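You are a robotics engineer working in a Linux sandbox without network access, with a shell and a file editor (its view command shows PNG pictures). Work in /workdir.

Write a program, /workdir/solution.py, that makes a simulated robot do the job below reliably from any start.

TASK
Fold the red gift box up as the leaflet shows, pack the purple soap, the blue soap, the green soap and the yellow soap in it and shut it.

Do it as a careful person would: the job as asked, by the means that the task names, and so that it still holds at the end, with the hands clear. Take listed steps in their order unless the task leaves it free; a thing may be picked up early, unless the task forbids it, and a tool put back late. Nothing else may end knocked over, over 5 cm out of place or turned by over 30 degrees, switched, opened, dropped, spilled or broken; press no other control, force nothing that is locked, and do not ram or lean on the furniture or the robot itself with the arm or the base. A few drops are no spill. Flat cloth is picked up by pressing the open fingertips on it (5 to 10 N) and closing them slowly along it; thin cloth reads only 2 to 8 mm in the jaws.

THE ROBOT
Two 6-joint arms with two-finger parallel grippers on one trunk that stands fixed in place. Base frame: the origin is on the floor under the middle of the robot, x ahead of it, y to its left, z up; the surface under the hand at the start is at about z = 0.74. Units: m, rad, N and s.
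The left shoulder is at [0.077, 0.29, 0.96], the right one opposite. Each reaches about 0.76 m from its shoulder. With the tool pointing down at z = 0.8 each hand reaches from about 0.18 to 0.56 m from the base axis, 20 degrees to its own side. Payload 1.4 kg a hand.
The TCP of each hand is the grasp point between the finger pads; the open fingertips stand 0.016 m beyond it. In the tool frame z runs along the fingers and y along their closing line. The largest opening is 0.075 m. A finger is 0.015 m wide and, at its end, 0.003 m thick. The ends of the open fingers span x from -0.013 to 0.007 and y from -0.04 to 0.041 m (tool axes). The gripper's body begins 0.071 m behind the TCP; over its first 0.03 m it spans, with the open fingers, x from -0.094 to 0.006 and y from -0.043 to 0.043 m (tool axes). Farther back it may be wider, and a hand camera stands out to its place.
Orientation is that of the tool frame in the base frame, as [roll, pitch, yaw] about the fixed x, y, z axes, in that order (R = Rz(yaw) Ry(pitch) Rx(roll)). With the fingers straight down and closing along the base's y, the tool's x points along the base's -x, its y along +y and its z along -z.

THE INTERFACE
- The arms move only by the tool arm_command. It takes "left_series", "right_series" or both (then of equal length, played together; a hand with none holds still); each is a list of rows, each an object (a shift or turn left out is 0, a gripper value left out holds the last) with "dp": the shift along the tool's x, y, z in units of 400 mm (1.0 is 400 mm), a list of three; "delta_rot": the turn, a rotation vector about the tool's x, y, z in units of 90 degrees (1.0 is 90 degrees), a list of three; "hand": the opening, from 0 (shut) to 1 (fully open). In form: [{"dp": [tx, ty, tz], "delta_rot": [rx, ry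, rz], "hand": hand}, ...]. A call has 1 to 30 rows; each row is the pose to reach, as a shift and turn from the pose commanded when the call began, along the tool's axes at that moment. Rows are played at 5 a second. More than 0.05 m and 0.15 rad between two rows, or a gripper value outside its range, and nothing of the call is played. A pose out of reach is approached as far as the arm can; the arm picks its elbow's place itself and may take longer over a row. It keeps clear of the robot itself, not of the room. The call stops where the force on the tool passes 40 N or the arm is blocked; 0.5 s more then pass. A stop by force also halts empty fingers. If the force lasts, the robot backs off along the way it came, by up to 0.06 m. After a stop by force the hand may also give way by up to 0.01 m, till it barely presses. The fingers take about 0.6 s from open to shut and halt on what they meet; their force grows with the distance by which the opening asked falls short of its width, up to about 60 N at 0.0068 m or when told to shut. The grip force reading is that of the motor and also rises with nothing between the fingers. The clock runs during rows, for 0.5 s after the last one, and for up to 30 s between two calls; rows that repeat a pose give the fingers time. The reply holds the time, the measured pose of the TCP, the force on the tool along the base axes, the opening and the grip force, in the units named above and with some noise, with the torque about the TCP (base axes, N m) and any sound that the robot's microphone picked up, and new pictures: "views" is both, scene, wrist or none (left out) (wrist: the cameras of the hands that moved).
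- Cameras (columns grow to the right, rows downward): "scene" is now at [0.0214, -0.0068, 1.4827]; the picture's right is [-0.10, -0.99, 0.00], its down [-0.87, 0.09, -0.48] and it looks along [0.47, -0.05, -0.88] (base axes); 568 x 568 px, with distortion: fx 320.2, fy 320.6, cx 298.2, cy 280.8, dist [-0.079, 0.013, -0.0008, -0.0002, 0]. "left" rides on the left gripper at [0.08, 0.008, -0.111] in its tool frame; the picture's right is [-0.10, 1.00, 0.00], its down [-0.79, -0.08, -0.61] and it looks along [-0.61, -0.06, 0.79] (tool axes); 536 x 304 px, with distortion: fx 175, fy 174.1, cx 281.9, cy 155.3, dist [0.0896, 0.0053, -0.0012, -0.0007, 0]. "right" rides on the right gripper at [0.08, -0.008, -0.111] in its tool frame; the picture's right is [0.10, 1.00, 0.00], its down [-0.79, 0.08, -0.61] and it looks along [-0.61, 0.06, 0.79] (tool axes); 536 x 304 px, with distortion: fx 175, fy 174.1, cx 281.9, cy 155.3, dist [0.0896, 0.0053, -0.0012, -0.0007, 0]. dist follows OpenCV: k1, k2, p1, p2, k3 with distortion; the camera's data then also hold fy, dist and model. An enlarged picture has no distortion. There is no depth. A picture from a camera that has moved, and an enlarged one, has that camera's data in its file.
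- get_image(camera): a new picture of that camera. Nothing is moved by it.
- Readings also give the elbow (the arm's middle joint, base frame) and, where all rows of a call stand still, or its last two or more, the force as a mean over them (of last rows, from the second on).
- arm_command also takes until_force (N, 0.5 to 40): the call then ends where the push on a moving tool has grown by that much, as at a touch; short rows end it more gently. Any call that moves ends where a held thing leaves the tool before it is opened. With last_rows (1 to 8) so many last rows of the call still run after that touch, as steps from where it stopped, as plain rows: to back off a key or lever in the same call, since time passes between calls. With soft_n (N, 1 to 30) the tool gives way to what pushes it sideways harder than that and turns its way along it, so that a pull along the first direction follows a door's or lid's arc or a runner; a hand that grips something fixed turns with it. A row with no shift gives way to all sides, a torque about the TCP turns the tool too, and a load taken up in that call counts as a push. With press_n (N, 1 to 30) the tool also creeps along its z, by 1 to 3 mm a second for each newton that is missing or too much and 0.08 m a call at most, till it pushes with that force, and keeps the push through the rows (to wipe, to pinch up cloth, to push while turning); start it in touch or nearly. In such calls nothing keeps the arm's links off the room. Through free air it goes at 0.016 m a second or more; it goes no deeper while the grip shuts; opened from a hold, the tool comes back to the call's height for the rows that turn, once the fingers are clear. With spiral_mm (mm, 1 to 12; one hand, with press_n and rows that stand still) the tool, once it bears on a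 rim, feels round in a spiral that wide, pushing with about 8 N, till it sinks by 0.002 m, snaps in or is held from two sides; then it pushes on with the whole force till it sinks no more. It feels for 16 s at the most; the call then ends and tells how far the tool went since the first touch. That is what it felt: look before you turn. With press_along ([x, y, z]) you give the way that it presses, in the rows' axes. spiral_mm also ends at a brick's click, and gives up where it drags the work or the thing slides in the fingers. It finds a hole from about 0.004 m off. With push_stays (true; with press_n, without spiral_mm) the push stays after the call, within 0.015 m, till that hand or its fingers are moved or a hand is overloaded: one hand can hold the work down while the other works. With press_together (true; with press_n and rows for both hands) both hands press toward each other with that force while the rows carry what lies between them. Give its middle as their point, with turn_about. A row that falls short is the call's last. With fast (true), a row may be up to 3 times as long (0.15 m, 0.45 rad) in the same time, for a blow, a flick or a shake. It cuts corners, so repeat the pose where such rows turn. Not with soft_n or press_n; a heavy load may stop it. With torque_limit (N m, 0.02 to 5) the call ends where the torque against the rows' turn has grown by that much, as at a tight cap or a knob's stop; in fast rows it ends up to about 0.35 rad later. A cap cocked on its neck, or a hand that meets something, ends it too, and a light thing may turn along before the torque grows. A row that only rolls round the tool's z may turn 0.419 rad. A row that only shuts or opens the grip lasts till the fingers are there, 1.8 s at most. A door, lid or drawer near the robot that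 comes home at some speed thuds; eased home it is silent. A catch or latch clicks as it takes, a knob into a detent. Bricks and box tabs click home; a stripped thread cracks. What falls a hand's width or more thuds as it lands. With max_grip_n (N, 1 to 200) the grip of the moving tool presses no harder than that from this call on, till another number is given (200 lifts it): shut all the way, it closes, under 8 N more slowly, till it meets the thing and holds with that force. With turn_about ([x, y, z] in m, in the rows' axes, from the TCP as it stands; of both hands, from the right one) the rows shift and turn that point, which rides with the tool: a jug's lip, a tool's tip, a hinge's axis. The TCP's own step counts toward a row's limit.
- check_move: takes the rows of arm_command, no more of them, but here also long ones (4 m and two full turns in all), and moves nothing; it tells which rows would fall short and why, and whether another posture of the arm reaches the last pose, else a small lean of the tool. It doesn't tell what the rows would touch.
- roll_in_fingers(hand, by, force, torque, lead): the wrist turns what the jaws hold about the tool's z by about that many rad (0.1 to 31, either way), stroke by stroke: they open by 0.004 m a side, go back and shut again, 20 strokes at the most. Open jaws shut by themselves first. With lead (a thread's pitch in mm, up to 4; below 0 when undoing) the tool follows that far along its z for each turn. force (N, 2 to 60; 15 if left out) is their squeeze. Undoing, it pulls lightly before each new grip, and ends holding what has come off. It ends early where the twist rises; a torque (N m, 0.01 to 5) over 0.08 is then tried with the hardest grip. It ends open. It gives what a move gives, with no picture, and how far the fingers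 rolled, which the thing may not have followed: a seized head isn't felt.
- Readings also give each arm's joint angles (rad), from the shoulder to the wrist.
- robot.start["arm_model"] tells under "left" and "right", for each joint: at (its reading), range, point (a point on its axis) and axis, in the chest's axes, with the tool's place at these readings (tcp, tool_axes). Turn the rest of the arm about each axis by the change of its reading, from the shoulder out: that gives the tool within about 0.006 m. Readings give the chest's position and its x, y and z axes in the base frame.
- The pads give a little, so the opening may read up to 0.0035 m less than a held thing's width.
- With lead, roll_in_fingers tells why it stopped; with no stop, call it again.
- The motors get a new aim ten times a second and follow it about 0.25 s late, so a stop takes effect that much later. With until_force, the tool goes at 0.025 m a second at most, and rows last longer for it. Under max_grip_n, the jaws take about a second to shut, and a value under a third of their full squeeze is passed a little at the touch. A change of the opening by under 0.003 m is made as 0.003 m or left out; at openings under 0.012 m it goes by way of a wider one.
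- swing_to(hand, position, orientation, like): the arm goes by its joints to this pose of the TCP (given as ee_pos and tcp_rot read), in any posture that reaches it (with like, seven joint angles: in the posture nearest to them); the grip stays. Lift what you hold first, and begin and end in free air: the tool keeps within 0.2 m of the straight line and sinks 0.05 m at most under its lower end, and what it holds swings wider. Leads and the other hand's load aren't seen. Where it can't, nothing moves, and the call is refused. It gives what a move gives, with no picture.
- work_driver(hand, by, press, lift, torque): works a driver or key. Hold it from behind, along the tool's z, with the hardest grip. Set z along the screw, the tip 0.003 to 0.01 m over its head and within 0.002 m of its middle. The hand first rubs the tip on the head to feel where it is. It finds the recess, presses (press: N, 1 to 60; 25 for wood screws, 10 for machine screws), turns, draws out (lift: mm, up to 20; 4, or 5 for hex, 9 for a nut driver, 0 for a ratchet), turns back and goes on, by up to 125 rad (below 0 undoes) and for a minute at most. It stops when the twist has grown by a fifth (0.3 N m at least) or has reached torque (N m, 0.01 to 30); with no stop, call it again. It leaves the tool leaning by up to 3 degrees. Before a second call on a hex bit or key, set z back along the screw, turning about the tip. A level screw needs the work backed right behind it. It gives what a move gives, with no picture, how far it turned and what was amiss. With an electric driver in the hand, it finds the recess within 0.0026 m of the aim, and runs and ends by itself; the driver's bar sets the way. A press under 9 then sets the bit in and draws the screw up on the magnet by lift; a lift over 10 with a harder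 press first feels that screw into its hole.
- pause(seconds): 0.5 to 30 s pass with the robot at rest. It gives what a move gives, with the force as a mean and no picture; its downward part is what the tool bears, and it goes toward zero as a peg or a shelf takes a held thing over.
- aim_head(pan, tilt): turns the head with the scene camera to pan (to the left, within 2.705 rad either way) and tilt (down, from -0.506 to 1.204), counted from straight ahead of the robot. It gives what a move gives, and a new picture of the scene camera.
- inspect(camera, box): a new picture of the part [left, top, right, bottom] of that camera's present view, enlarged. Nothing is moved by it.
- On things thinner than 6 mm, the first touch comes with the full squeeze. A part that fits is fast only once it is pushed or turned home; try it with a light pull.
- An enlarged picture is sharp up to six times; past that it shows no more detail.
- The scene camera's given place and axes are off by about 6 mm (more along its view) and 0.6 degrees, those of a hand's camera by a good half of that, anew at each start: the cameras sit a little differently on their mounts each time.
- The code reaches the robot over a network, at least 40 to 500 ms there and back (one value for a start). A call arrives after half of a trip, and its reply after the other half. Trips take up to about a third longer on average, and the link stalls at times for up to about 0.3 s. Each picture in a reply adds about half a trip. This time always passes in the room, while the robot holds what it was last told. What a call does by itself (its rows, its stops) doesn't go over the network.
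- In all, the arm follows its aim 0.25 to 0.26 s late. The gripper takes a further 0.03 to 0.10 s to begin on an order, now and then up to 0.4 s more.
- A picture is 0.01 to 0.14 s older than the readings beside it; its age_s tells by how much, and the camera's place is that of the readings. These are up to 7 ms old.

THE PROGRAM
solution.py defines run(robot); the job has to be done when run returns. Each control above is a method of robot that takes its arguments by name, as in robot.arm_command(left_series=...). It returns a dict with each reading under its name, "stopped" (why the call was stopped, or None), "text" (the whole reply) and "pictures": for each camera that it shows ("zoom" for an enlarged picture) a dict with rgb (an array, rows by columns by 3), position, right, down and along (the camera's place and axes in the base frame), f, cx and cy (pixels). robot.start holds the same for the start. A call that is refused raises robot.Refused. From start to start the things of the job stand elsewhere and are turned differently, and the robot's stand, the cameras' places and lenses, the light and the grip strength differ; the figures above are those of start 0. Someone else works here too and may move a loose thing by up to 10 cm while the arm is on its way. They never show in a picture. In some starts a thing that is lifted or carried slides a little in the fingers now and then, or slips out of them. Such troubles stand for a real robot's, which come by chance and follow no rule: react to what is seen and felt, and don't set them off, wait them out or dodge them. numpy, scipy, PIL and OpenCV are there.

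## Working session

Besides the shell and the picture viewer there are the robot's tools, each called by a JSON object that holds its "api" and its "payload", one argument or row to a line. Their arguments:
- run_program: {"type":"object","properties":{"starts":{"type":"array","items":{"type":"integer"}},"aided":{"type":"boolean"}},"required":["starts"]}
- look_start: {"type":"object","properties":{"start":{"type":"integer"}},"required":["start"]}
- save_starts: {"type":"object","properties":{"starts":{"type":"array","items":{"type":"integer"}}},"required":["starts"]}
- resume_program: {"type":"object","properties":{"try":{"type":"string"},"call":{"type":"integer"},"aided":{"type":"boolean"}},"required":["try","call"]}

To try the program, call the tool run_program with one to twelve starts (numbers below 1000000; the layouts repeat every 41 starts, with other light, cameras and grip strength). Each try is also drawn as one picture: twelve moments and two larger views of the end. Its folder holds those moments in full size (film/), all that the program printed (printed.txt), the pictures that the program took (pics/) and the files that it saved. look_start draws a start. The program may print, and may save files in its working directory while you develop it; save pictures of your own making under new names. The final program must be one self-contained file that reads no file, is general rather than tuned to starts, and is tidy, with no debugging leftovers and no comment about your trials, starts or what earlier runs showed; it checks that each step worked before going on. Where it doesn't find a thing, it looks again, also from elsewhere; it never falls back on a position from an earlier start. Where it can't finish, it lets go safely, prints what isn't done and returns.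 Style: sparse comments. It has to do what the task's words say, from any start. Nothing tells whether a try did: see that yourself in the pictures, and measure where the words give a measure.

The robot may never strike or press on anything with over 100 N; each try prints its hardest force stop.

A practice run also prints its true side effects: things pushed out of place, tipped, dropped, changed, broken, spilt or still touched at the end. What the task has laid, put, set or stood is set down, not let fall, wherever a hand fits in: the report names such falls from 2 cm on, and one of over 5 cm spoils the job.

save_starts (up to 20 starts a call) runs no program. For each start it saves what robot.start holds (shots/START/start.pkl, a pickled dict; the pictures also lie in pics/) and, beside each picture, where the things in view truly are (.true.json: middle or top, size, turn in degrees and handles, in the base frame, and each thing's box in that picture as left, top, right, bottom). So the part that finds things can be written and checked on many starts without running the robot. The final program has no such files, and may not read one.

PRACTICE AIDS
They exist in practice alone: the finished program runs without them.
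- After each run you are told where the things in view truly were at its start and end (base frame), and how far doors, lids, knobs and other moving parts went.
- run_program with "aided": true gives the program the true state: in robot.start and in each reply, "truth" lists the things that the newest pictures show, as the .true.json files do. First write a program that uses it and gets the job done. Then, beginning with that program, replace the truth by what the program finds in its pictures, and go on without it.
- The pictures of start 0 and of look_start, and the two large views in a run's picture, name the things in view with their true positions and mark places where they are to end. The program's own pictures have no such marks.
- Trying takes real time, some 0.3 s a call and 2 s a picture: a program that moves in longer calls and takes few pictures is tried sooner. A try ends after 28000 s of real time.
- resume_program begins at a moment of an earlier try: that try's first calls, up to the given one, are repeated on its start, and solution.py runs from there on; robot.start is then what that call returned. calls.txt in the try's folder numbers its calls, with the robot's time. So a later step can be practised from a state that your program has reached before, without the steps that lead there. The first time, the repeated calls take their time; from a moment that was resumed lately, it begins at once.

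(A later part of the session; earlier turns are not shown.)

View /workdir/pics/m.png

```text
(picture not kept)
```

```bash
cd /workdir; cat src/j_eyes.py | sed -n '1,400p' | awk '/^def (see_soaps|look|search|seek|hunt|see_soap|look_for)/,/^$/' | head -10; grep -n "^def " src/j_eyes.py src/i_plan.py src/f_see.py; sed -n '/^def see_soaps/,/^def survey/p' src/j_eyes.py | head -120
```

```text
def see_soaps(rig):
    missing, best = set(HUES), {}
    for count, view in enumerate(views_of_soaps(rig, missing)):
        for name in sorted(missing):
            T, misfit = find_soap(view, name, rig.box, rig.room)
            if misfit < best.get(name, np.inf):
                rig.room.soaps[name], best[name] = T, misfit
            if best.get(name, np.inf) < 0.12 + 0.3 * count:
                missing.remove(name)
        if not missing:
src/j_eyes.py:1:def view_of(rig, camera, picture=None):
src/j_eyes.py:7:def close_view(rig, P):
src/j_eyes.py:17:def survey(rig):
src/j_eyes.py:44:def see_box(rig, earlier=()):
src/j_eyes.py:64:def box_still_there(rig):
src/j_eyes.py:71:def views_of_soaps(rig, missing):
src/j_eyes.py:92:def see_soaps(rig):
src/j_eyes.py:107:def look(rig, earlier=()):
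src/j_eyes.py:113:def soap_offset(rig, name, hand):
src/j_eyes.py:127:def looks_at(rig, hand, P, middle, spread):
src/j_eyes.py:140:def viewpoints(rig, hand, count):
src/j_eyes.py:154:def calibrate(rig, hand):
src/i_plan.py:5:def loads_at(place, loads):
src/i_plan.py:9:def in_reach(rig, hand, path, place, steps):
src/i_plan.py:28:def in_the_clear(rig, hand, path, place, steps, most, soaps, moving=()):
src/i_plan.py:48:def box_fits(room, corners, place):
src/i_plan.py:54:def best_pair(liking, merit, arms, i, j, rounds):
src/i_plan.py:69:def best_way(rig, job, place, soaps=(), thorough=False):
src/i_plan.py:91:def places_around(room, box, turnable):
src/i_plan.py:104:def find_place(rig, jobs, box, soaps=()):
src/i_plan.py:129:def can_turn(box):
src/f_see.py:1:def rim_pieces(step=0.012):
src/f_see.py:20:def rim_faces(F):
src/f_see.py:24:def rim_of(box):
src/f_see.py:28:def drawn(view, box, T=None):
src/f_see.py:48:def coarse(image, scale):
src/f_see.py:98:def red_in(*views):
src/f_see.py:102:def slid(T, x):
src/f_see.py:106:def fit_box(match, box, loose, scales):
src/f_see.py:117:def edges_seen(view, box, T):
src/f_see.py:130:def fit_camera(view, box, shift, swing, scales):
src/f_see.py:155:def search_box(view, box, turns):
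src/f_see.py:170:def search_angles(match, box, names):
src/f_see.py:187:def fit_angles(match, box, earlier):
src/f_see.py:196:def find_box(view, box, earlier):
src/f_see.py:209:def wood_in(view, box):
src/f_see.py:224:def find_table(view, box, room):
src/f_see.py:241:def leaflet_block(foot, thickness):
src/f_see.py:245:def find_leaflet(view, box, room, wood):
src/f_see.py:258:def level(T, height):
src/f_see.py:262:def in_tray(box, T):
src/f_see.py:266:def patch_of(view, name, box, room, about):
src/f_see.py:289:def find_soap(view, name, box, room, about=None):
def see_soaps(rig):
    missing, best = set(HUES), {}
    for count, view in enumerate(views_of_soaps(rig, missing)):
        for name in sorted(missing):
            T, misfit = find_soap(view, name, rig.box, rig.room)
            if misfit < best.get(name, np.inf):
                rig.room.soaps[name], best[name] = T, misfit
            if best.get(name, np.inf) < 0.12 + 0.3 * count:
                missing.remove(name)
        if not missing:
            break
    if missing - set(best):
        raise Failed(f"the {min(missing - set(best))} soap is not to be seen")


def look(rig, earlier=()):
    see_box(rig, earlier)
    if not rig.inside() or rig.box.angles["back"] + rig.box.angles["lid"] < 85:
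        see_soaps(rig)


def soap_offset(rig, name, hand):
    """The small move that takes the soap from where it was seen to where the hand's camera has it; or None."""
    T, view = rig.room.soaps[name], view_of(rig, hand)
    if view.at(view.toward(T[:3, 3], rig.box).free, block_points(T, SOAP / 2, 4)[None]).mean() < 0.4:
        return np.eye(4)
    seen, misfit = find_soap(view, name, rig.box, rig.room, T[:3, 3])
    if seen is None or np.linalg.norm(gap(T, seen)[:2]) > 0.022:
        return None
    # The picture doesn't tell how far off the hand is along the line of sight.
    d, sight = gap(T, seen), unit(T[:3, 3] - view.T[:3, 3])
    shift = d[:3] - (d[:3] @ sight) * sight
    return shifted(slid(T, [0, 0, wrap(d[5], np.pi)]), shift) @ inv(T) if misfit < 0.12 else np.eye(4)


def looks_at(rig, hand, P, middle, spread):
    """Free poses of a hand over the table, and the share of these points that its camera takes in from each."""
    view, P = view_of(rig, hand), P[spaced(len(P), 60)]
    poses = pose(middle + rig.rng.uniform(-1, 1, (2500, 3)) * spread, leaning(rig.rng, 2500, 50))
    poses = poses[rig.merit(hand, poses, JAWS) > 20]
    eyes = poses @ rig.arm[hand].mount
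    pixels = np.array([view.project(P, T) for T in eyes]).reshape(len(poses), len(P), 2)
    fingers = (pixels[..., 1] > 130) & (np.abs(pixels[..., 0] - 280) < 140)
    sights = P + np.linspace(0.1, 1, 10)[:, None, None, None] * (eyes[:, None, :3, 3] - P)
    clear = distances(sights, ROBOT_BLOCKS + rig.room.leaflet).min(0) > 0.01
    return poses, (view.inside(pixels) & clear & ~fingers).mean(1)


def viewpoints(rig, hand, count):
    """Postures as unlike each other as can be from which the hand's camera sees much of the blank."""
    poses, share = looks_at(rig, hand, rim_of(rig.box), rig.box.point(0, 0, 120), [0.16, 0.2, 0.05])
    poses = poses[share > min(0.45, 0.7 * share.max())]
    Q = rig.arm[hand].solve(poses)
    chosen = [np.argmin(np.abs(Q - rig.posture(hand)).max(1))]
    while len(chosen) < count:
        chosen.append(np.argmax(np.linalg.norm((Q[:, None] - Q[chosen]) * [2, 2, 1, 1, 1, 0.6], axis=-1).min(1)))
    tour = chosen[:1]
    while len(tour) < len(set(chosen)):
        tour.append(min(set(chosen) - set(tour), key=lambda k: np.abs(Q[k] - Q[tour[-1]]).max()))
    return poses[tour]


def calibrate(rig, hand):
    """Learns an arm's errors from how its camera sees the blank."""
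    arm = rig.arm[hand]
    for enough in (7, 6, 5, 4):
        for T in viewpoints(rig, hand, 10):
            rig.travel(hand, T, JAWS)
            view = view_of(rig, hand).cover(*rig.room.soap_blocks())
            seen, doubt = fit_camera(view, rig.box, 0.015, 0.06, (16, 16, 8, 8, 4, 2))
            if doubt < 0.002:
                arm.learn(arm.read(rig.reply), seen)
        rig.stand_aside(hand)
        if not box_still_there(rig):
            arm.views, arm.errors = [], 0 * arm.errors
            look(rig)
        elif len(arm.views) >= enough:
            return
    raise Failed(f"the {hand} hand's camera does not show the blank well")
```

```bash
cd /workdir; ls -la solution.py runs/105_start250/solution.py; cmp solution.py runs/105_start250/solution.py && echo same; python -m py_compile solution.py && echo compiles; wc -l solution.py; grep -n "open(\|imwrite\|np.save\|pickle\|truth" solution.py | head
```

```text
-rw-r--r-- 1 agent agent 133791 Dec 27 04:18 runs/105_start250/solution.py
-rw-r--r-- 1 agent agent 133791 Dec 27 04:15 solution.py
same
compiles
2713 solution.py
```

```bash
cd /workdir; grep -n "^import\|^from" solution.py; echo ---; grep -n -i "#.*\(trial\|start [0-9]\|run [0-9]\|earlier run\|debug\|todo\|layout\)" solution.py; echo ---; grep -n "print(" solution.py; echo ---; grep -c "#" solution.py; sed -n '/^def run(/,$p' solution.py | head -50
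```

```text
7:import contextlib
8:import copy
9:import itertools
10:import re
11:from functools import cached_property
13:import cv2
14:import numpy as np
15:from scipy.optimize import approx_fprime, least_squares
16:from scipy.spatial import cKDTree
17:from scipy.spatial.transform import Rotation
---
---
331:    def footprint(self):
2254:                passed += [box.but(T=T @ HOME).footprint() for T in way_for_box(rig.room, box, place, ())[0]]
2260:        passed = np.concatenate(passed + [box.footprint()])
2564:    spots = np.concatenate([rig.rng.permutation(table_spots(rig, name, rig.box.footprint(), hand))[:400] for hand in SIDE])
2658:        if name == "shut" or least <= GOOD - 3 or not in_the_way(rig, rig.box.footprint(), 0.005):
2709:        print("The box is folded, packed and shut.")
2711:        print(f"Not done: {', '.join(rig.to_do)} ({trouble}).")
---
18
def run(robot):
    rig = Rig(robot)
    try:
        do_the_job(rig)
        print("The box is folded, packed and shut.")
    except (Failed, robot.Refused, ValueError) as trouble:
        print(f"Not done: {', '.join(rig.to_do)} ({trouble}).")
        with contextlib.suppress(robot.Refused):
            rig.back_off(*SIDE)
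```

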